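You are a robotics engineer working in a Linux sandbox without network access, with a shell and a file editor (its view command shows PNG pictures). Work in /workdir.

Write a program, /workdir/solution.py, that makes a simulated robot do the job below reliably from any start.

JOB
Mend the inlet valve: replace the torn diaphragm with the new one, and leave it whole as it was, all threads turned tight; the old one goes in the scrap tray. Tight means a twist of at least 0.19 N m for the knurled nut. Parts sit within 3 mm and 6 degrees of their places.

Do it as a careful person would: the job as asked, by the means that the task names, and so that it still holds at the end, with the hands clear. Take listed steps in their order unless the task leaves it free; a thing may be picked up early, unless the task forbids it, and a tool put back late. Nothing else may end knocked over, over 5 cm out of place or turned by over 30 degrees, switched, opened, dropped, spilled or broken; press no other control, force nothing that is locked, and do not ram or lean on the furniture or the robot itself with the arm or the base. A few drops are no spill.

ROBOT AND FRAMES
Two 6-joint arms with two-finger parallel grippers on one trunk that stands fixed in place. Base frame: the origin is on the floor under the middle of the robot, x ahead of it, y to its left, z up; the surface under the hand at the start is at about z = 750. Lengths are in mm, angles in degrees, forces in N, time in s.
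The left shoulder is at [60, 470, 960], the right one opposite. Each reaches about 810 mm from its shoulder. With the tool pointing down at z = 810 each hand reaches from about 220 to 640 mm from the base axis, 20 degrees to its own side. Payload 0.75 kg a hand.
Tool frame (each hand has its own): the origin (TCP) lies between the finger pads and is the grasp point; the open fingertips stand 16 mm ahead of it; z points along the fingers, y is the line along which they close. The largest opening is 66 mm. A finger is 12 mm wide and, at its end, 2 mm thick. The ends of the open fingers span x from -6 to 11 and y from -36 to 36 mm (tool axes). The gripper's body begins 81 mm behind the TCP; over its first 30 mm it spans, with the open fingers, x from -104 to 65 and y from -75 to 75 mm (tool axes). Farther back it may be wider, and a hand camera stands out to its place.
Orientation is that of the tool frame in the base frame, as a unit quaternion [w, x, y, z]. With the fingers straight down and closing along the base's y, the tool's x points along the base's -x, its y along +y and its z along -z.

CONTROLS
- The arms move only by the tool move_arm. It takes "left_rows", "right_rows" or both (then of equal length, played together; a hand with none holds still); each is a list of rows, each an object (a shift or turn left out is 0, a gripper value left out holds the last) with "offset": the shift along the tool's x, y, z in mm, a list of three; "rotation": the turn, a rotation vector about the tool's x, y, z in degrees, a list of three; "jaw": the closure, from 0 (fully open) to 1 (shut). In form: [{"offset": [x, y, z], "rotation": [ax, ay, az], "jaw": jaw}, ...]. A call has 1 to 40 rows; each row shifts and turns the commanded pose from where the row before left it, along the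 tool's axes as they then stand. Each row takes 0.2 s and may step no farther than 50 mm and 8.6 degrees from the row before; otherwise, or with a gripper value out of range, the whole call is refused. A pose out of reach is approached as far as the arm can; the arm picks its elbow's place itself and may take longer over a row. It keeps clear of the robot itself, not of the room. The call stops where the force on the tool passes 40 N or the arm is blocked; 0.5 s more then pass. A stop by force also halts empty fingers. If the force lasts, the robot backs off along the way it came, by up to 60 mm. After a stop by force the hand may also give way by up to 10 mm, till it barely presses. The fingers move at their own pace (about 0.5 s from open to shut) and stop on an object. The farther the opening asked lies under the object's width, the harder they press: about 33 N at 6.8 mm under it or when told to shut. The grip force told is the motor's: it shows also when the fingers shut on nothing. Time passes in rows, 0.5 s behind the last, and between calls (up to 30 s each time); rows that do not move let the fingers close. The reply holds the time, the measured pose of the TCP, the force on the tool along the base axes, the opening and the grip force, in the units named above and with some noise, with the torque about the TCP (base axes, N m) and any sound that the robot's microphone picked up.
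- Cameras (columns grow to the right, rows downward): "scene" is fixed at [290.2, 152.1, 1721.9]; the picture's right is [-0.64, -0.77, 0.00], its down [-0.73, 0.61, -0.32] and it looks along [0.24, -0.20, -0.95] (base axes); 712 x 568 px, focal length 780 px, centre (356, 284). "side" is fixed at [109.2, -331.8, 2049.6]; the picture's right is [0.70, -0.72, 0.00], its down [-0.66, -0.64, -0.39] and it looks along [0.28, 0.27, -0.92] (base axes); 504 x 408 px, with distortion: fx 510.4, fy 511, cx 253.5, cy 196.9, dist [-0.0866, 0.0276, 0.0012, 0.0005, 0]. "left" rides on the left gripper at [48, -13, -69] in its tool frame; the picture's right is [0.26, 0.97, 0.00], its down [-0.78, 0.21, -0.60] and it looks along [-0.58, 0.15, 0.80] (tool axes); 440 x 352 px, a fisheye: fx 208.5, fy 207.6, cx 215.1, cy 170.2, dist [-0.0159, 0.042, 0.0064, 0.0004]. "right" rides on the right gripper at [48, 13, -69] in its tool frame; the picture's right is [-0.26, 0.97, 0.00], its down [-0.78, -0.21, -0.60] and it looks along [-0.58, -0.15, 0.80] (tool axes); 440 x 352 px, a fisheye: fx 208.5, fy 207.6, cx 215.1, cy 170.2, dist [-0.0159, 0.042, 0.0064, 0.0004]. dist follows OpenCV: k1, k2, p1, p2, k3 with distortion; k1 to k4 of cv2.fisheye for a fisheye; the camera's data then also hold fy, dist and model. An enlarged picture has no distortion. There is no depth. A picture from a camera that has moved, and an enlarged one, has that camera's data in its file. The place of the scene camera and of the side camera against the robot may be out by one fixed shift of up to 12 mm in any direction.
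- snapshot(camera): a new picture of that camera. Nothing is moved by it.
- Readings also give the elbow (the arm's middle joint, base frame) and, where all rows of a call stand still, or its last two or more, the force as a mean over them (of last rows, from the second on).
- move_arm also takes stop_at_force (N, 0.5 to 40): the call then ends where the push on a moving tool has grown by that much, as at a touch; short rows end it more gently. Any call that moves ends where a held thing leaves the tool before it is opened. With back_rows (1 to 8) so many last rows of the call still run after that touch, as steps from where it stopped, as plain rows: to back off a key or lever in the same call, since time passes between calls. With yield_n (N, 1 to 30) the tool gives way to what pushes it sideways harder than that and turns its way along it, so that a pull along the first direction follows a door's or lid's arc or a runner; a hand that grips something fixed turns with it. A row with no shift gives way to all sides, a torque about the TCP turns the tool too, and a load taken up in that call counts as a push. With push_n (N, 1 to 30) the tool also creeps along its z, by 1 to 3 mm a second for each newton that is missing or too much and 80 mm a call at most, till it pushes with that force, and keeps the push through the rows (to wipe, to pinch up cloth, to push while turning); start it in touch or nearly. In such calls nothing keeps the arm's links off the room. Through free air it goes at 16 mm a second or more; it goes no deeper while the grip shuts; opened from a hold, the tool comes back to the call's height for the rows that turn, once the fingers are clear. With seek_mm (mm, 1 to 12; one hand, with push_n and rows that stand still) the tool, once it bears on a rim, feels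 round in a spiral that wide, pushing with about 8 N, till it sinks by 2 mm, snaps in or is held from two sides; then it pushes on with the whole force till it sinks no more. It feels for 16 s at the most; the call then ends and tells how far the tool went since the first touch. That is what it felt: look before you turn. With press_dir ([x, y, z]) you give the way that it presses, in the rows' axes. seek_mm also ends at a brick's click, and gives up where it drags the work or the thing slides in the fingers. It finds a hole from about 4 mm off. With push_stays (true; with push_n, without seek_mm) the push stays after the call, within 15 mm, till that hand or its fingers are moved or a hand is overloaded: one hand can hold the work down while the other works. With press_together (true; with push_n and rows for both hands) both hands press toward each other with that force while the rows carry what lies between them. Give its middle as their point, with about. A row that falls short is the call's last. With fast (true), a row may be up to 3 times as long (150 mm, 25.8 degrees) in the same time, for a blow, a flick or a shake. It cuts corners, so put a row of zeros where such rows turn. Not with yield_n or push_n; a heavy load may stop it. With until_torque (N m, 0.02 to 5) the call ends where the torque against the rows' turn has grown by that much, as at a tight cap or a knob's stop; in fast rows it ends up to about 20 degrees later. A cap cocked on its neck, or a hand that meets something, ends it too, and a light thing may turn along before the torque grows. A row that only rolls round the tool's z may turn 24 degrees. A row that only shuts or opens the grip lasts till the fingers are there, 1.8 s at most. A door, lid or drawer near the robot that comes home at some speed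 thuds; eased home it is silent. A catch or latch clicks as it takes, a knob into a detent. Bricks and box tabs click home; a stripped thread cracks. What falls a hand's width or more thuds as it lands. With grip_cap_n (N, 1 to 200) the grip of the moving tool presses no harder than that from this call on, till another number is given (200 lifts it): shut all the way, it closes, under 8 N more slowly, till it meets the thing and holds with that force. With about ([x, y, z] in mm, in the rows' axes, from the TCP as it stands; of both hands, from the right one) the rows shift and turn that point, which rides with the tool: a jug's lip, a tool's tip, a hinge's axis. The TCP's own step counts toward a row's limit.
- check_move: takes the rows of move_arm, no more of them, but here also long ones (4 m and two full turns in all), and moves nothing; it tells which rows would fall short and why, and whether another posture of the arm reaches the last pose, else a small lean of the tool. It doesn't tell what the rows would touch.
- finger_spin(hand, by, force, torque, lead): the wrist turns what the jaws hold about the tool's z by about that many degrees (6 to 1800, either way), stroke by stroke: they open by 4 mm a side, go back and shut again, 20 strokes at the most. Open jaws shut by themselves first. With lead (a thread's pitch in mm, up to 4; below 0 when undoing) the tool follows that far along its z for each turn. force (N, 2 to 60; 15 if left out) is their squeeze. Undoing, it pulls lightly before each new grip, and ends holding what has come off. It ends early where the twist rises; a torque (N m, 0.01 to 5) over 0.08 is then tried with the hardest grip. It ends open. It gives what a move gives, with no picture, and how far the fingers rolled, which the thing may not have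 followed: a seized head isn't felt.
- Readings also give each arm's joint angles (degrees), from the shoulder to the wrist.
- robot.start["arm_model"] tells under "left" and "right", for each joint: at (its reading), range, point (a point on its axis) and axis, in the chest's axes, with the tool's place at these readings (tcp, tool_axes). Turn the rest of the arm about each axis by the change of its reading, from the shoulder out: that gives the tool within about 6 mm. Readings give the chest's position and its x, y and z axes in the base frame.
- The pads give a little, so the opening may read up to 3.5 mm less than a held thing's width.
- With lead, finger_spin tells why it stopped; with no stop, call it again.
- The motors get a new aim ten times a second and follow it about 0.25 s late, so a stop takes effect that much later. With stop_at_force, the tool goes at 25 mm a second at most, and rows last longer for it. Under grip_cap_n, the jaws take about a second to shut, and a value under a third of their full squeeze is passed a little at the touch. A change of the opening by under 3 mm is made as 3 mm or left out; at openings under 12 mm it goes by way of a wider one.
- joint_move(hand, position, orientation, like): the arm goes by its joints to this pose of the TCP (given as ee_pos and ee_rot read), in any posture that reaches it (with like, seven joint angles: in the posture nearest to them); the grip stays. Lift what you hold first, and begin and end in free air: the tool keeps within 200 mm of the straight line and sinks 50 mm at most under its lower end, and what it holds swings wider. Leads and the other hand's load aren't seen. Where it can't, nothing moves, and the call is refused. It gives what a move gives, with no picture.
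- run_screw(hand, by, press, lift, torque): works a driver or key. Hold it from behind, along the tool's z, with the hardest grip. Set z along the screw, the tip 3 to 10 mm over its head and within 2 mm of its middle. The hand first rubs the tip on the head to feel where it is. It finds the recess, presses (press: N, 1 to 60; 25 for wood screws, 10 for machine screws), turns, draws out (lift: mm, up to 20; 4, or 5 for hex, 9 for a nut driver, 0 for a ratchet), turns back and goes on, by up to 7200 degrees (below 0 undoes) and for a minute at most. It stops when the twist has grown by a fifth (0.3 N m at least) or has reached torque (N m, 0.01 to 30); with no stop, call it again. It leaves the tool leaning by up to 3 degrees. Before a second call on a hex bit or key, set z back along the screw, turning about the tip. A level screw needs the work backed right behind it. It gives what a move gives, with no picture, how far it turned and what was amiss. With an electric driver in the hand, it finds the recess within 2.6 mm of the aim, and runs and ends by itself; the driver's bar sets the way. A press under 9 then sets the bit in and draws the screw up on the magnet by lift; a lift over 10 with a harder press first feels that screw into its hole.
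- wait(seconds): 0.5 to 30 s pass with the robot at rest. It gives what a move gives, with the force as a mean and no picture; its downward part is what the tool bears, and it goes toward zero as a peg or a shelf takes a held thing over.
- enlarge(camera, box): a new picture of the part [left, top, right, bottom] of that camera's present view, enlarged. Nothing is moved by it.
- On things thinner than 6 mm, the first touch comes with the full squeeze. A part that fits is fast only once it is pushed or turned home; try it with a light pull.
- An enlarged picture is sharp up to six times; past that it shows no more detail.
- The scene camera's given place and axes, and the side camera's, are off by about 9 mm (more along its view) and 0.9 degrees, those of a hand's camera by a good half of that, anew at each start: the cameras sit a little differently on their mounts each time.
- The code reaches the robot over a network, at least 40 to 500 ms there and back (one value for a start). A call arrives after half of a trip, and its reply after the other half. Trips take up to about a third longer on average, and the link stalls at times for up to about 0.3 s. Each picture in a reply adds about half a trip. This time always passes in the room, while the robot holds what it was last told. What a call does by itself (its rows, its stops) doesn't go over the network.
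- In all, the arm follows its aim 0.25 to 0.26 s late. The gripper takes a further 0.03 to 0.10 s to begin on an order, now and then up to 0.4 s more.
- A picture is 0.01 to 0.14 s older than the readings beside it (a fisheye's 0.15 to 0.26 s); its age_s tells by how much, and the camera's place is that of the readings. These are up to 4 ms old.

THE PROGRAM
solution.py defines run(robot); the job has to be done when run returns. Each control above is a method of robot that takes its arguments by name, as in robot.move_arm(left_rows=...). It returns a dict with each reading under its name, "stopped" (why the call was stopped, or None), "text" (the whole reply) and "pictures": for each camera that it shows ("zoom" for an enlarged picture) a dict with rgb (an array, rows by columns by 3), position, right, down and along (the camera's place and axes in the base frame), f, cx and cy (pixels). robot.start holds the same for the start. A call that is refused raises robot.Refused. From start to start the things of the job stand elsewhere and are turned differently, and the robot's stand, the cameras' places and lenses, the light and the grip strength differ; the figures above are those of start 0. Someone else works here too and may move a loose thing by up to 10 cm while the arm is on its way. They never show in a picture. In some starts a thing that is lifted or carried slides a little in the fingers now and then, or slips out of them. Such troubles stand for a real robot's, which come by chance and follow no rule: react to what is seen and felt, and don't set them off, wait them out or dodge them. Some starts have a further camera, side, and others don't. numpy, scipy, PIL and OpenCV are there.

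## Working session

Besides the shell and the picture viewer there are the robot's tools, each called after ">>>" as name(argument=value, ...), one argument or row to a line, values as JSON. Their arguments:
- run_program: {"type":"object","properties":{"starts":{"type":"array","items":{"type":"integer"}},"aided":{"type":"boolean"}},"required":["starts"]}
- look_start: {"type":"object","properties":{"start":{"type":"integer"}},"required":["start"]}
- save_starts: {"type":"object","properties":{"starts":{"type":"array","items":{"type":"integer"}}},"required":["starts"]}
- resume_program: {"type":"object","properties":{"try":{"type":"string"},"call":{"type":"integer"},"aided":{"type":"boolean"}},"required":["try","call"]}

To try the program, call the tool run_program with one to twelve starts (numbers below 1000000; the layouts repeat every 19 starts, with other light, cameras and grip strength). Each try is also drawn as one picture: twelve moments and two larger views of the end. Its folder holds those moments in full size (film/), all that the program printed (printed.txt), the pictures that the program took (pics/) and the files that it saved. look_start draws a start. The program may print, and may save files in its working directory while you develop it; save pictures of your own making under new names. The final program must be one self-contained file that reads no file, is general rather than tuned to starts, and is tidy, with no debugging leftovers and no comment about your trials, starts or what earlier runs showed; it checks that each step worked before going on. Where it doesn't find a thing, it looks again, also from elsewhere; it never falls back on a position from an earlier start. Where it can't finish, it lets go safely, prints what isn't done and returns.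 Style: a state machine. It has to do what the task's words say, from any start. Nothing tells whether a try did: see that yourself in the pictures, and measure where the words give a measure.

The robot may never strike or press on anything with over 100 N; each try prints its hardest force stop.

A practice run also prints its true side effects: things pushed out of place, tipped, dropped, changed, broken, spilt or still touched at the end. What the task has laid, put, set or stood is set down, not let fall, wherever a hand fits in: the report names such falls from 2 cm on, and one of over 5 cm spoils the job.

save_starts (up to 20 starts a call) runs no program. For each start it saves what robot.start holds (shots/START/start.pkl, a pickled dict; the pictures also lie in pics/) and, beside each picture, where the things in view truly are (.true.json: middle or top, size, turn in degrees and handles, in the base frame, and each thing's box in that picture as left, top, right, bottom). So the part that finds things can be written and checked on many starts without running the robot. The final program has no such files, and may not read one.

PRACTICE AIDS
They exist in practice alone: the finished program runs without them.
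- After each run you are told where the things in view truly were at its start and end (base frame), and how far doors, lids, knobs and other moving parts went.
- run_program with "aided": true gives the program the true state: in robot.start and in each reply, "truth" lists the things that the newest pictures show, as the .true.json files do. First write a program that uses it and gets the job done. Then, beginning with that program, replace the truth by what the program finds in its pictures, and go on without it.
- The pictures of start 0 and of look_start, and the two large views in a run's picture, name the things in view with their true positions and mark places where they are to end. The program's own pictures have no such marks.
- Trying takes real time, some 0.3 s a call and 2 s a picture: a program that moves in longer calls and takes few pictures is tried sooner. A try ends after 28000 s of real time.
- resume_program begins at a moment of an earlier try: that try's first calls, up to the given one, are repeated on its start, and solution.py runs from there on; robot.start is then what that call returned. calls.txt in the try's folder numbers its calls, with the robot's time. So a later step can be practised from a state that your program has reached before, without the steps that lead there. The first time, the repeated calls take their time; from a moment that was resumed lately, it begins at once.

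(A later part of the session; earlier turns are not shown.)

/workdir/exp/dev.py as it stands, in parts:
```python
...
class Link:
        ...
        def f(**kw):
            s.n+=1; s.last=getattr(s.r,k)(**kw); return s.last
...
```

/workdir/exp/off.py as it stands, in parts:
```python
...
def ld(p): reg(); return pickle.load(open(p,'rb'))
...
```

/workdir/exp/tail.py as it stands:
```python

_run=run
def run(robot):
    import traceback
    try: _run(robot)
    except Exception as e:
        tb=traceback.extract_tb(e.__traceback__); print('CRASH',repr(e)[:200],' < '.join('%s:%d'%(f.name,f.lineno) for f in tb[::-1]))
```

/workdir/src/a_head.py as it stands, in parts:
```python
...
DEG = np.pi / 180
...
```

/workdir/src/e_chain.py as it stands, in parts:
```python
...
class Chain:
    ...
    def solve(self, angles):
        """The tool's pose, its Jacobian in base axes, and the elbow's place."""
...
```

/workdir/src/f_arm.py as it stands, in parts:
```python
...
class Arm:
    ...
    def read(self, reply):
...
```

>>> resume_program(
  try="018_start4",
  call=460,
  aided=true,
)

```text
start 4: the program ran to its end; ended at 911 s after 242 calls; force stops 0; side effects: inlet plunger is still touched; inlet spring is still touched; picture: runs/020_start4/film.png
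truly, at the start (base frame, mm): inlet valve body middle [428.0, -96.0, 816.0], turned -89.0 degrees; new diaphragm middle [411.0, -233.0, 770.0], turned -100.0 degrees; valve bonnet middle [428.0, -96.0, 832.0], turned -89.0 degrees; spacer ring middle [428.0, -96.0, 819.0], turned -89.0 degrees; solenoid coil middle [416.0, -96.0, 839.0], turned -89.0 degrees; yoke plate middle [428.0, -96.0, 857.0], turned -89.0 degrees; coil plug middle [393.0, -97.0, 842.0], turned -89.0 degrees; knurled nut middle [427.0, -58.0, 869.0], turned -89.0 degrees; knurled nut middle [429.0, -134.0, 869.0], turned -89.0 degrees; inlet scrap top [435.0, 186.0, 763.0], turned -100.0 degrees; scrap tray middle [435.0, 186.0, 770.0], turned -100.0 degrees; inlet valve parts board middle [456.0, -36.0, 754.0], turned -100.0 degrees
truly, at the end (base frame, mm): inlet valve body middle [426.0, -95.0, 816.0], turned -87.0 degrees; new diaphragm middle [411.0, -233.0, 770.0], turned -100.0 degrees; plunger middle [415.0, -194.0, 921.0], turned 1.0 degrees; return spring middle [415.0, -195.0, 937.0], turned 1.0 degrees; valve bonnet middle [287.0, -228.0, 787.0], turned -88.0 degrees; spacer ring middle [289.0, -229.0, 775.0], turned -88.0 degrees; solenoid coil middle [382.0, -323.0, 778.0], turned -44.0 degrees; yoke plate middle [453.0, -304.0, 763.0], turned 1.0 degrees; coil plug middle [366.0, -340.0, 778.0], turned -44.0 degrees; knurled nut middle [499.0, -253.0, 766.0], turned -13.0 degrees; knurled nut middle [501.0, -211.0, 766.0], turned 29.0 degrees; torn diaphragm middle [427.0, -95.0, 800.0], turned -87.0 degrees; inlet scrap top [435.0, 186.0, 763.0], turned -100.0 degrees; inlet valve parts board middle [456.0, -36.0, 754.0], turned -100.0 degrees; scrap tray middle [435.0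, 186.0, 770.0], turned -100.0 degrees; teal napkin middle [619.0, -506.0, 769.0], its own corners [[691.0, -514.0, 752.0], [665.0, -587.0, 751.0], [624.0, -536.0, 799.0], [642.0, -422.0, 751.0]], 26% lying open
sync 0.8999999999999773 [ 0.16 -1.36  0.06 -0.26 -0.35  0.13]
saved end call 702
```

```bash
cd /workdir && python3 /tmp/a.py
```

```text
(no output)
```

View /tmp/o.png

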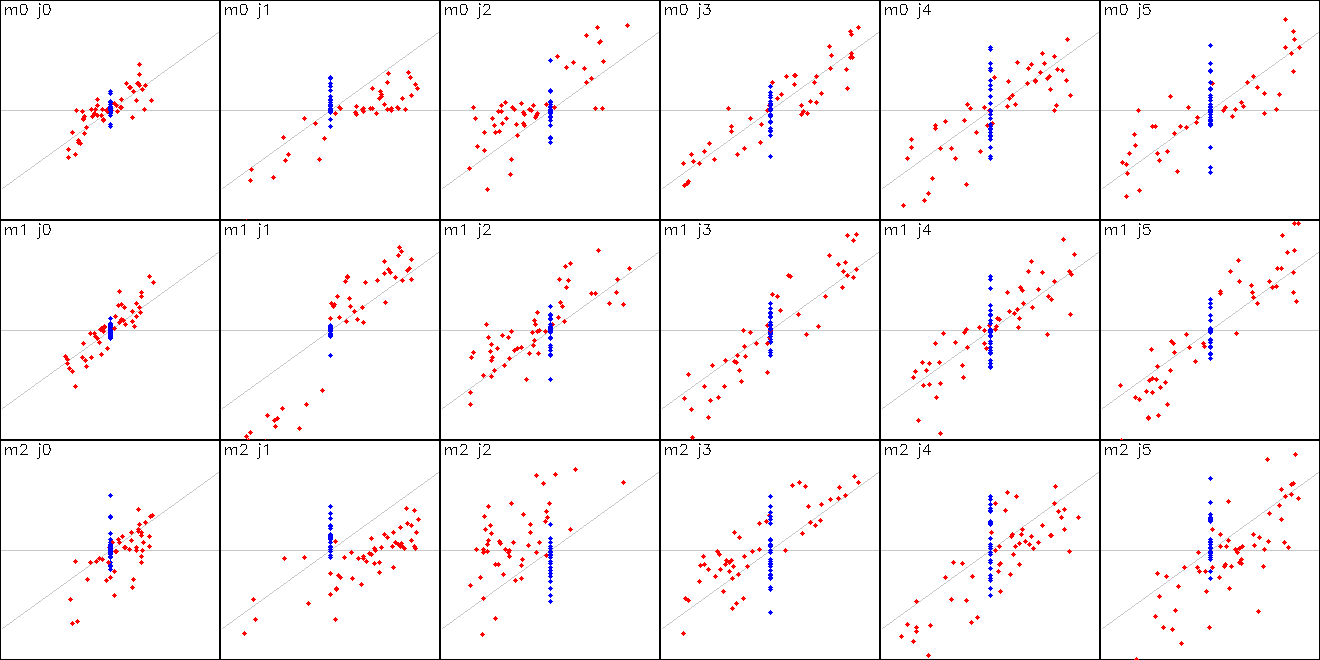

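```bash
cd /workdir && cat > /tmp/a.py <<'E'
exec(open('/workdir/exp/off.py').read())
W=ld('runs/020_start4/end.pkl'); F=W.fr; R=W.arms['right']
for j in range(6):
    G=[f for f in F if f[0]==0 and not f[1][j]]
    y=np.array([f[5][j]-f[3][j] for f in G])/DEG; X=np.array([np.r_[np.delete(f[6]-f[4],j),(f[4]-f[3])[j],DEG] for f in G])/DEG
    c=np.linalg.lstsq(X,y,rcond=None)[0]; print(j,len(G),'sd %.3f res %.3f'%(y.std(),(X@c-y).std()),c)
# torque from force readings against load
X=[];Y=[]
for side,q0,a0,q,a,Fo,M,n,known,t in W.log[2:]:
    J=R.chain.solve(q)[1].copy(); J[:3]/=1000; X.append((a-q)/DEG); Y.append(J.T@np.r_[Fo,M])
X=np.array(X);Y=np.array(Y)
for j in range(6):
    A=np.c_[X,np.ones(len(X))]; c=np.linalg.lstsq(A,Y[:,j],rcond=None)[0]; print(j,c,'res %.3f sd %.3f'%(np.std(A@c-Y[:,j]),Y[:,j].std()))
for k in range(0,240,40): print(np.percentile(X[k:k+40],10,axis=0),np.percentile(X[k:k+40],90,axis=0))
print([round(l[-1]-m[-1],1) for l,m in zip(W.log[3:13],W.log[2:12])])
E
python3 /tmp/a.py
```

```text
0 29 sd 0.054 res 0.034 [-0.    0.02  0.01 -0.02  0.01  0.33  0.01]
1 35 sd 0.080 res 0.062 [ 0.04 -0.06  0.02 -0.02 -0.05  0.09  0.09]
2 30 sd 0.114 res 0.082 [-0.01  0.01 -0.05 -0.03 -0.    0.27  0.14]
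3 33 sd 0.104 res 0.066 [ 0.04 -0.02  0.04 -0.04  0.03  0.44 -0.02]
4 30 sd 0.225 res 0.132 [-0.15 -0.09 -0.16 -0.08 -0.04  0.79 -0.03]
5 36 sd 0.188 res 0.127 [ 0.08 -0.08 -0.04 -0.04  0.06  0.56  0.  ]
0 [-0.5   0.04  0.06  0.16  0.01  0.35  0.05] res 0.228 sd 0.246
1 [-0.03 -1.28 -2.48 -0.09 -1.59 -0.05 -1.92] res 0.466 sd 0.965
2 [-0.1   1.5  -4.42 -0.21 -4.43 -0.08 -0.23] res 1.163 sd 1.963
3 [-0.29  0.02  0.03 -0.37  0.07 -0.06  0.04] res 0.115 sd 0.136
4 [-0.14  1.64 -2.19 -0.03 -2.69  0.02  0.62] res 0.559 sd 1.301
5 [-0.01  0.    0.   -0.15  0.02 -0.07  0.  ] res 0.033 sd 0.044
[-0.2  -1.97 -0.8  -0.23 -0.28 -0.36] [ 0.16 -0.29 -0.18  0.22  0.31  0.28]
[-0.23 -0.59 -0.88 -0.23 -0.21 -0.17] [ 0.15 -0.22 -0.22  0.33  0.26  0.32]
[-0.2  -1.59 -0.76 -0.15 -0.23 -0.25] [ 0.06 -0.45 -0.15  0.23  0.14  0.16]
[-0.16 -1.67 -0.82 -0.18 -0.2  -0.17] [ 0.17 -0.52 -0.13  0.11  0.2   0.3 ]
[-0.11 -0.74 -1.15 -0.44 -0.02 -0.1 ] [ 0.34 -0.1  -0.62  0.14  0.36  0.39]
[ 0.02 -0.52 -0.99 -0.34 -0.13 -0.06] [ 0.28 -0.2  -0.54  0.11  0.34  0.45]
[0.8, 0.8, 0.9, 0.9, 0.8, 0.9, 0.8, 0.9, 0.9, 0.8]
```

```bash
cd /workdir && ls && wc -l src/*.py exp/*.py && cat build.sh
```

```text
__pycache__
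build.sh
exp
pics
runs
shots
solution.py
src
start0
   75 src/a_head.py
   79 src/b_solid.py
   48 src/c_models.py
  195 src/d_vision.py
   49 src/e_chain.py
  273 src/f_arm.py
  133 exp/dev.py
    8 exp/e1.py
   18 exp/e2.py
   20 exp/e3.py
   15 exp/e4.py
   16 exp/e5.py
   18 exp/e6.py
   10 exp/e7.py
   18 exp/e8.py
   44 exp/ff.py
   18 exp/fi.py
   24 exp/fr.py
    6 exp/fr2.py
   32 exp/g1.py
   35 exp/g2.py
   17 exp/g3.py
   22 exp/g4.py
   15 exp/g5.py
   42 exp/geo.py
   43 exp/kin.py
   27 exp/kin2.py
   45 exp/off.py
    7 exp/tail.py
 1352 total
#!/bin/bash
# usage: build.sh exp_script  (dev)  -> solution.py
cd /workdir; cat src/[a-f]_*.py exp/dev.py $1 exp/tail.py > solution.py; python3 -m py_compile solution.py
```

```bash
cd /workdir && cat src/a_head.py src/b_solid.py src/c_models.py
```

```text
"""Mend the inlet valve: strip it, swap the diaphragm, build it up again and tighten the nuts.

The arms are soft and their readings are off by millimetres and degrees, so every grasp and every
fit is steered by the hand's camera: small 3-D models of the parts are fitted to the edges in its
pictures. Lengths are in mm; angles are in radians unless a name or a call says degrees.
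"""
import cv2
import numpy as np
from scipy.spatial.transform import Rotation

DEG = np.pi / 180


class Trouble(Exception):
    """A step did not work out; the state machine decides what follows."""


# ---------------------------------------------------------------- poses (4 x 4 matrices)

def rigid(rot=None, pos=None):
    pose = np.eye(4)
    if rot is not None:
        pose[:3, :3] = rot
    if pos is not None:
        pose[:3, 3] = pos
    return pose


def shift(x=0.0, y=0.0, z=0.0):
    return rigid(pos=(x, y, z))


def turn(x=0.0, y=0.0, z=0.0):
    return rigid(cv2.Rodrigues(np.array([x, y, z], float))[0])


def inv(pose):
    return rigid(pose[:3, :3].T, -pose[:3, :3].T @ pose[:3, 3])


def from_vector(vec):
    return shift(*vec[:3]) @ turn(*vec[3:])


def to_vector(pose):
    return np.r_[pose[:3, 3], Rotation.from_matrix(pose[:3, :3]).as_rotvec()]


def apply(pose, points):
    return np.asarray(points, float) @ pose[:3, :3].T + pose[:3, 3]


def unit(vec):
    return vec / np.maximum(np.linalg.norm(vec, axis=-1, keepdims=True), 1e-12)


def wrap(angle, period=2 * np.pi):
    return (angle + period / 2) % period - period / 2


def yaw_of(pose):
    return np.arctan2(pose[1, 0], pose[0, 0])


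def lean_of(pose):
    return np.arccos(np.clip(pose[2, 2], -1, 1))


def upright(x, y, z, yaw=0.0):
    return shift(x, y, z) @ turn(z=yaw)


def spread(*sigmas):
    """Covariance of a pose from three shifts (mm) and three turns (degrees)."""
    return np.diag(np.square(np.r_[sigmas[:3], np.radians(sigmas[3:])]))


# ---------------------------------------------------------------- convex solids

class Solid:
    """A convex body through rings of equally many corners, made of one stuff."""

    def __init__(self, stuff, rings, at=None, fit=True, creases=False):
        rings = np.array(rings, float)
        if at is not None:
            rings = apply(at, rings)
        self.stuff, self.fit, self.creases = stuff, fit, creases
        levels, n = rings.shape[:2]
        self.corners = rings.reshape(-1, 3)
        self.middle = self.corners.mean(0)
        self.radius = np.linalg.norm(self.corners - self.middle, axis=1).max()
        after = np.roll(rings, -1, axis=1)
        sides = np.cross(after[1:] - rings[:-1], rings[1:] - after[:-1]).reshape(-1, 3)
        ends = [np.cross(rings[k], after[k]).sum(0) for k in (0, -1)]
        normals = unit(np.vstack([sides, ends]))
        anchors = np.vstack([rings[:-1].reshape(-1, 3), rings[0, :1], rings[-1, :1]])
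        normals *= np.sign(np.sum(normals * (anchors - self.middle), axis=1))[:, None]
        self.normals, self.offsets = normals, np.sum(normals * anchors, axis=1)
        index = np.arange(levels * n).reshape(levels, n)
        side = index[:-1]
        below = np.vstack([np.full(n, side.size), side])
        above = np.vstack([side, np.full(n, side.size + 1)])
        self.edges = np.vstack([np.c_[index.ravel(), np.roll(index, -1, 1).ravel()],
                                np.c_[index[:-1].ravel(), index[1:].ravel()]])
        self.faces = np.vstack([np.c_[below.ravel(), above.ravel()],
                                np.c_[side.ravel(), np.roll(side, 1, 1).ravel()]])
        self.sharp = np.sum(normals[self.faces[:, 0]] * normals[self.faces[:, 1]], axis=1) < 0.5

    def outline(self, eye):
        """The edges that bound the body as seen from eye, and its creases if they are of use."""
        front = (self.normals @ eye > self.offsets)[self.faces]
        shown = front[:, 0] != front[:, 1]
        if self.creases:
            shown |= front.all(1) & self.sharp
        return self.edges[shown]

    def hit(self, eye, rays):
        """How far along each unit ray the body is met; infinite where it is missed."""
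        far = np.full(len(rays), np.inf)
        to_middle = self.middle - eye
        near = np.flatnonzero(to_middle @ to_middle - (rays @ to_middle) ** 2 < self.radius ** 2)
        if near.size:
            slope = rays[near] @ self.normals.T
            reach = (self.offsets - self.normals @ eye) / np.where(np.abs(slope) < 1e-9, 1e-9, slope)
            enter = np.where(slope < 0, reach, -np.inf).max(1)
            leave = np.where(slope >= 0, reach, np.inf).min(1)
            far[near] = np.where((enter < leave) & (enter > 0), enter, np.inf)
        return far


def round_body(stuff, profile, sides=32, **options):
    """A body of revolution about z from (radius, height) pairs."""
    angle = np.arange(sides) * 2 * np.pi / sides
    return Solid(stuff, [np.c_[r * np.cos(angle), r * np.sin(angle), np.full(sides, z)]
                         for r, z in profile], **options)


def cylinder(stuff, radius, low, high, **options):
    return round_body(stuff, [(radius, low), (radius, high)], **options)


def disc(stuff, radius, height, **options):
    """A round mark or hole in a level face."""
    return cylinder(stuff, radius, height, height + 0.02, **options)


def block(stuff, length, width, low, high, corner=0.5, bevel=0.0, **options):
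    """A box with rounded upright corners and bevelled top and bottom rims."""
    angle = (np.arange(4)[:, None] * 90 + np.linspace(0, 90, 5)).ravel() * DEG
    signs = np.repeat([[1, 1], [-1, 1], [-1, -1], [1, -1]], 5, axis=0)
    centres = signs * [length / 2 - corner, width / 2 - corner]
    levels = [(bevel, low), (0, low + bevel), (0, high - bevel), (bevel, high)] if bevel else [(0, low), (0, high)]
    return Solid(stuff, [np.c_[centres + max(corner - cut, 0.05) * np.c_[np.cos(angle), np.sin(angle)],
                               np.full(20, z)] for cut, z in levels], **options)


# ---------------------------------------------------------------- the things and the gripper
# A part's origin is the middle of its foot. The valve's x runs along its studs to the hose barb,
# and the coil's socket stands out on the side of -y.

STUD = 38.0
STUD_TOP = 114.0
ALONG_X = shift(z=25) @ turn(y=90 * DEG)

BODY = [
    block('green', 150.3, 96.1, 0, 13, 2.5, 3.3),
    block('white', 96.4, 56.5, 33, 40.8, 2.8),
    block('white', 96, 56, 13, 33, 2.8, fit=False),
    cylinder('white', 8, 48, 76, at=ALONG_X, fit=False),
    cylinder('brass', 13, -60, -48, at=ALONG_X, fit=False),
    cylinder('brass', 6, -72, -60, at=ALONG_X, fit=False),
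] + [round_body('steel', [(3, 42), (3, STUD_TOP - 1.2), (2, STUD_TOP)], at=shift(x), sides=16, fit=False)
     for x in (-STUD, STUD)]
RECESS = [disc('brown', 19.55, 40.8)]
PLUNGER = [cylinder('steel', 6, 0, 26.5), cylinder('copper', 5.85, 26.5, 38.5)]
BONNET = [
    block('black', 96.1, 50.1, 0, 7, 4.2),
    cylinder('brass', 19, 14, 23, fit=False),
    cylinder('black', 10, 7, 62, fit=False),
]
COIL = [
    cylinder('red', 20.55, 0, 29.5),
    block('red', 22, 34.1, 0.4, 11.5, at=shift(y=-27.05)),
    block('white', 20, 13, 11.5, 30.65, 1.2, 0.3, at=shift(y=-35.1)),
    disc('brass', 2, 30.65, at=shift(-4.5, -35.1), sides=16),
    disc('brass', 2, 30.65, at=shift(4.5, -35.1), sides=16),
]
YOKE = [block('steel', 99.9, 30, 0, 7.8, 5, 0.3), disc('black', 11.45, 7.8)]
NUT = [round_body('brass', [(11.9, 0), (12.38, 0.45), (12.38, 12.8), (11.9, 13.25)])]
BOARD = [block('wood', 330, 150, -9, 0, fit=False)]


def diaphragm_solids(stuff):
    return [cylinder(stuff, 19, 0.5, 4), cylinder(stuff, 9, 4, 21.6, creases=True), disc('black', 6.5, 21.6)]


def finger_solids(opening, fit=False):
    """Both fingers in the tool's frame. Each level: z, the far and the near x, and the faces' offsets."""
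    levels = [(16.4, -2.05, 7.95, 0, 1.0, 1.5), (-43.6, -22.7, 18.1, 5.7, 21, 33)]
    return [Solid('finger', [[(far, side * (opening / 2 + inner), z), (near, side * (opening / 2 + inner), z),
                              (near, side * (opening / 2 + near_back), z), (far, side * (opening / 2 + far_back), z)]
                             for z, far, near, inner, far_back, near_back in levels], fit=fit) for side in (-1, 1)]
```

```bash
cd /workdir && cat src/d_vision.py src/e_chain.py
```

```text
# ---------------------------------------------------------------- fitting models to pictures

def log_colour(rgb):
    """Brightness, red against green and yellow against blue, all as logarithms."""
    return np.log(np.asarray(rgb, np.float32) + 10) @ np.float32([[1 / 3, 1, 0.5], [1 / 3, -1, 0.5], [1 / 3, 0, -1]])


# Each stuff's usual colour, and how far its brightness and its two hues stray.
STUFFS = {
    'wood': ((160, 115, 70), (0.25, 0.06, 0.10)),
    'green': ((55, 72, 52), (0.25, 0.07, 0.10)),
    'white': ((200, 185, 162), (0.35, 0.06, 0.10)),
    'black': ((40, 34, 30), (0.45, 0.12, 0.14)),
    'red': ((140, 30, 24), (0.35, 0.20, 0.15)),
    'blue': ((25, 55, 115), (0.40, 0.22, 0.35)),
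    'brown': ((95, 62, 40), (0.35, 0.10, 0.14)),
    'copper': ((170, 85, 40), (0.55, 0.18, 0.25)),
    'brass': ((150, 100, 30), (0.55, 0.14, 0.30)),
    'steel': ((160, 140, 125), (0.70, 0.20, 0.22)),
    'finger': ((22, 19, 16), (0.45, 0.15, 0.20)),
    'any': ((110, 95, 80), (1.00, 0.40, 0.45)),
}
STUFF_NAMES = list(STUFFS)
STUFF_MEAN = log_colour([colour for colour, _ in STUFFS.values()])
STUFF_VAR = np.square([stray for _, stray in STUFFS.values()])


class View:
    """A pinhole picture. A scene for it is a list of (solids, pose in the camera's frame)."""

    def __init__(self, picture):
        self.rgb = cv2.GaussianBlur(picture['rgb'].astype(np.float32), (0, 0), 0.6)
        self.f = picture['f']
        self.centre = np.array([picture['cx'], picture['cy']]) - 0.5
        self.size = np.array(self.rgb.shape[1::-1])

    def project(self, points):
        return self.f * points[:, :2] / np.maximum(points[:, 2:], 1.0) + self.centre

    def rays(self, pixels):
        return unit(np.c_[(pixels - self.centre) / self.f, np.ones(len(pixels))])

    def inside(self, pixels, margin=0):
        return np.all((pixels >= margin) & (pixels <= self.size - 1 - margin), axis=-1)

    def colours(self, pixels):
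        pixels = np.float32(pixels)
        return cv2.remap(self.rgb, pixels[..., 0], pixels[..., 1], cv2.INTER_LINEAR, borderMode=cv2.BORDER_REPLICATE)

    def cast(self, scene, pixels):
        """For each pixel: the distance to what the scene shows there, its stuff and its entry in the scene."""
        rays = self.rays(pixels)
        far = np.full(len(rays), np.inf)
        stuff = np.full(len(rays), STUFF_NAMES.index('any'))
        entry = np.full(len(rays), -1)
        for number, (solids, pose) in enumerate(scene):
            eye, local = inv(pose)[:3, 3], rays @ pose[:3, :3]
            for solid in solids:
                reach = solid.hit(eye, local)
                nearer = reach < far
                far[nearer], stuff[nearer], entry[nearer] = reach[nearer], STUFF_NAMES.index(solid.stuff), number
        return far, stuff, entry


class Edges:
    """Points on a model's visible edges, with the change of colour that is to be expected across each."""

    def __init__(self, view, solids, pose, others, spacing=4.0, guard=3.0):
        eye = inv(pose)[:3, 3]
        points, normals, origin = [np.zeros((0, 3))], [np.zeros((0, 2))], [np.zeros((0, 4))]
        for number, solid in enumerate(solids):
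            edges = solid.outline(eye)
            if not solid.fit or not len(edges):
                continue
            seen = apply(pose, solid.corners)
            edges = edges[(seen[edges, 2] > 10).all(1)]
            pixels = view.project(seen)
            step = pixels[edges[:, 1]] - pixels[edges[:, 0]]
            length = np.linalg.norm(step, axis=1)
            ends = np.cumsum(length)
            marks = np.arange(spacing / 2, length.sum(), spacing)
            which = np.searchsorted(ends, marks)
            part = 1 - (ends[which] - marks) / length[which]
            first, second = solid.corners[edges[which, 0]], solid.corners[edges[which, 1]]
            points.append(first + part[:, None] * (second - first))
            normals.append(unit(step[which])[:, ::-1] * [1, -1])
            origin.append(np.c_[np.full(len(which), number), edges[which], part])
        points, normals, origin = np.vstack(points), np.vstack(normals), np.vstack(origin)
        seen = apply(pose, points)
        pixels = view.project(seen)
        keep = view.inside(pixels, 3)
        points, normals, origin, seen, pixels = (a[keep] for a in (points, normals, origin, seen, pixels))
        probes = np.vstack([pixels + side * normals for side in (-guard, -1.0, 1.0, guard)])
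        far, stuff, _ = (a.reshape(4, -1) for a in view.cast([(solids, pose)] + others, probes))
        depth = np.linalg.norm(seen, axis=1)
        slack = 1.5 + 4 * depth / view.f
        keep = (far[1:3] > depth - slack).all(0) & (stuff[0] == stuff[1]) & (stuff[2] == stuff[3])
        keep &= (stuff[1] != stuff[2]) | np.array([s.creases for s in solids])[origin[:, 0].astype(int)]
        self.points, self.normals, self.origin = points[keep], normals[keep], origin[keep]
        before, after = stuff[1, keep], stuff[2, keep]
        self.sides = np.c_[before, after]
        self.change = (STUFF_MEAN[after] - STUFF_MEAN[before]) * [0.85, 0.65, 0.62]
        self.stray = STUFF_VAR[after] + STUFF_VAR[before] + np.square(self.change * [0.15, 0.3, 0.3])

    def scan(self, view, pixels, reach, pitch=0.5):
        """Look across each edge. Gives the offsets, the contrast and how well each place matches."""
        lag = int(round(2 / pitch))
        offsets = np.arange(-int(reach / pitch) - lag, int(reach / pitch) + lag + 1) * pitch
        line = pixels[:, None] + offsets[None, :, None] * self.normals[:, None]
        along = 1.2 * self.normals[:, None, ::-1] * [1, -1]
        rgb = (view.colours(line - along) + view.colours(line) + view.colours(line + along)) / 3
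        tone = log_colour(rgb)
        change = tone[:, 2 * lag:] - tone[:, :-2 * lag]
        size = np.sum(np.square(change / np.float32([0.22, 0.10, 0.16])), axis=2)
        odd = np.sum(np.square(change - self.change[:, None]) / self.stray[:, None], axis=2)
        match = size / (1 + size) / (1 + odd / 6) ** 3 * view.inside(line[:, lag:-lag], 2)
        contrast = np.linalg.norm(rgb[:, lag + 1:1 - lag] - rgb[:, lag - 1:-lag - 1], axis=2)
        return offsets[lag:-lag], contrast, match


class Fit:
    """A model's pose in the camera's frame, its information matrix and the share of its edges that were found."""

    def __init__(self, pose, info=None, share=0.0, count=0):
        self.pose, self.share, self.count = pose, share, count
        self.info = np.zeros((6, 6)) if info is None else info


def edge_slopes(view, edges, pose):
    """Pixels of the edge points, and how they move across their edges with the model's own six motions."""
    seen = apply(pose, edges.points)
    pixels = view.project(seen)
    across = np.c_[edges.normals, -np.sum(edges.normals * seen[:, :2], axis=1) / seen[:, 2]] * view.f / seen[:, 2:]
    across = across @ pose[:3, :3]
    return pixels, np.c_[across, np.cross(edges.points, across)]


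def coarse_pose(view, solids, guess, prior, others):
    """The best of many poses drawn round the guess, narrowed down in a few rounds."""
    edges = Edges(view, solids, guess, others, spacing=7.0)
    if len(edges.points) < 8:
        return guess
    pixels, slopes = edge_slopes(view, edges, guess)
    sway = np.sqrt(np.einsum('ij,jk,ik->i', slopes, prior, slopes))
    reach = float(np.clip(3 * np.percentile(sway, 80), 6, 90))
    offsets, _, match = edges.scan(view, pixels, reach, pitch=1.0)
    match = np.float32(np.pad(match - match.mean(1, keepdims=True), ((0, 0), (1, 1))))
    rng, rows = np.random.default_rng(0), np.arange(len(pixels))
    root = np.linalg.cholesky(prior)
    draws = np.vstack([np.zeros(6), 1.2 * rng.standard_normal((2500, 6))])
    for blur in (reach / 8, reach / 16, reach / 32, reach / 64):
        soft = cv2.GaussianBlur(match, (0, 1), max(blur, 0.8))
        soft /= max(float(np.percentile(soft.max(1), 75)), 1e-3)
        moved = np.rint(draws @ root.T @ slopes.T - offsets[0] + 1).astype(int)
        score = soft[rows, np.clip(moved, 0, soft.shape[1] - 1)].mean(1) - 0.004 * np.sum(draws ** 2, axis=1)
        best = draws[np.argsort(-score)[:25]]
        gain = root.T @ slopes.T @ slopes @ root / len(rows) / max(blur, 1.0) ** 2
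        jitter = np.linalg.cholesky(np.linalg.inv(2 * gain + 4 * np.eye(6)))
        draws = np.vstack([best, np.repeat(best, 60, axis=0) + rng.standard_normal((1500, 6)) @ jitter.T])
    return guess @ from_vector(root @ best[0])


def edge_offsets(view, edges, pixels, width):
    """For each edge point the offset to the likeliest edge in the picture, and that edge's worth."""
    offsets, contrast, match = edges.scan(view, pixels, 2.5 * width + 1)
    peak = (contrast[:, 1:-1] >= contrast[:, :-2]) & (contrast[:, 1:-1] > contrast[:, 2:])
    strength = contrast[:, 1:-1] / (contrast.max(1, keepdims=True) + 1e-6)
    worth = peak * match[:, 1:-1] * np.sqrt(strength)
    best = np.argmax(worth * np.exp(-0.5 * (offsets[1:-1] / width) ** 2), axis=1)
    rows = np.arange(len(best))
    low, top, high = (contrast[rows, best + k] for k in range(3))
    return offsets[best + 1] + 0.25 * (high - low) / np.maximum(2 * top - low - high, 1e-3), worth[rows, best]


def fit_model(view, solids, guess, prior, others=()):
    """Fit a model to the picture, from a guess whose covariance in the model's own axes is prior."""
    others = list(others)
    pose = coarse_pose(view, solids, guess, prior, others)
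    firmness = np.linalg.inv(prior)
    for width in (4.0, 2.5, 1.6):
        edges = Edges(view, solids, pose, others)
        if len(edges.points) < 8:
            return Fit(pose)
        noise = np.hypot(0.5, 0.12 * view.f / np.linalg.norm(pose[:3, 3]))
        for _ in range(3):
            pixels, slopes = edge_slopes(view, edges, pose)
            offset, worth = edge_offsets(view, edges, pixels, width * noise / 0.6)
            weight = np.minimum(worth / 0.4, 1) / (1 + (offset / (0.8 * width * noise)) ** 2) ** 2 / (3 * noise) ** 2
            info = slopes.T @ (weight[:, None] * slopes)
            pull = slopes.T @ (weight * offset) - firmness @ to_vector(inv(guess) @ pose)
            pose = pose @ from_vector(np.linalg.solve(info + firmness, pull))
    found = (worth > 0.12) & (np.abs(offset) < 2.2 * noise)
    return Fit(pose, info, found.mean(), int(found.sum()))


# ---------------------------------------------------------------- one arm's kinematics

JOINTS = [0, 1, 3, 4, 5, 6]


class Chain:
    """The arm as its motors read it."""

    def __init__(self, model, chest):
        self.zero = np.radians(np.array(model['at'])[JOINTS])
        self.range = np.radians(np.array(model['range'])[JOINTS])
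        self.points = apply(chest, np.array(model['point'])[JOINTS])
        self.axes = unit(np.array(model['axis'])[JOINTS] @ chest[:3, :3].T)
        self.tool = chest @ rigid(Rotation.from_matrix(np.transpose(model['tool_axes'])).as_matrix(), model['tcp'])
        self.shoulder = self.points[1]

    def solve(self, angles):
        """The tool's pose, its Jacobian in base axes, and the elbow's place."""
        pose, points, axes = np.eye(4), [], []
        for point, axis, angle in zip(self.points, self.axes, angles - self.zero):
            points.append(pose[:3, :3] @ point + pose[:3, 3])
            axes.append(pose[:3, :3] @ axis)
            rot = cv2.Rodrigues(axis * angle)[0]
            pose = pose @ rigid(rot, point - rot @ point)
        pose = pose @ self.tool
        return pose, np.hstack([np.cross(axes, pose[:3, 3] - points), axes]).T, points[2]

    def pose(self, angles):
        return self.solve(angles)[0]

    def angles(self, pose, near):
        """The joint angles for a pose, sought from near; None where there are none."""
        angles = np.array(near, float)
        for _ in range(40):
            now, slopes, _ = self.solve(angles)
            miss = pose_gap(now, pose)
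            if np.abs(miss * [1, 1, 1, 300, 300, 300]).max() < 0.01:
                return angles
            step = np.linalg.solve(slopes + 1e-9 * np.eye(6), miss)
            angles += step * min(1.0, 0.3 / np.abs(step).max())
            angles[2] = max(angles[2], 13 * DEG)
        return None


def pose_gap(start, end):
    """The shift and the turn that lead from start to end, in base axes."""
    return np.r_[end[:3, 3] - start[:3, 3], cv2.Rodrigues(end[:3, :3] @ start[:3, :3].T)[0].ravel()]
```

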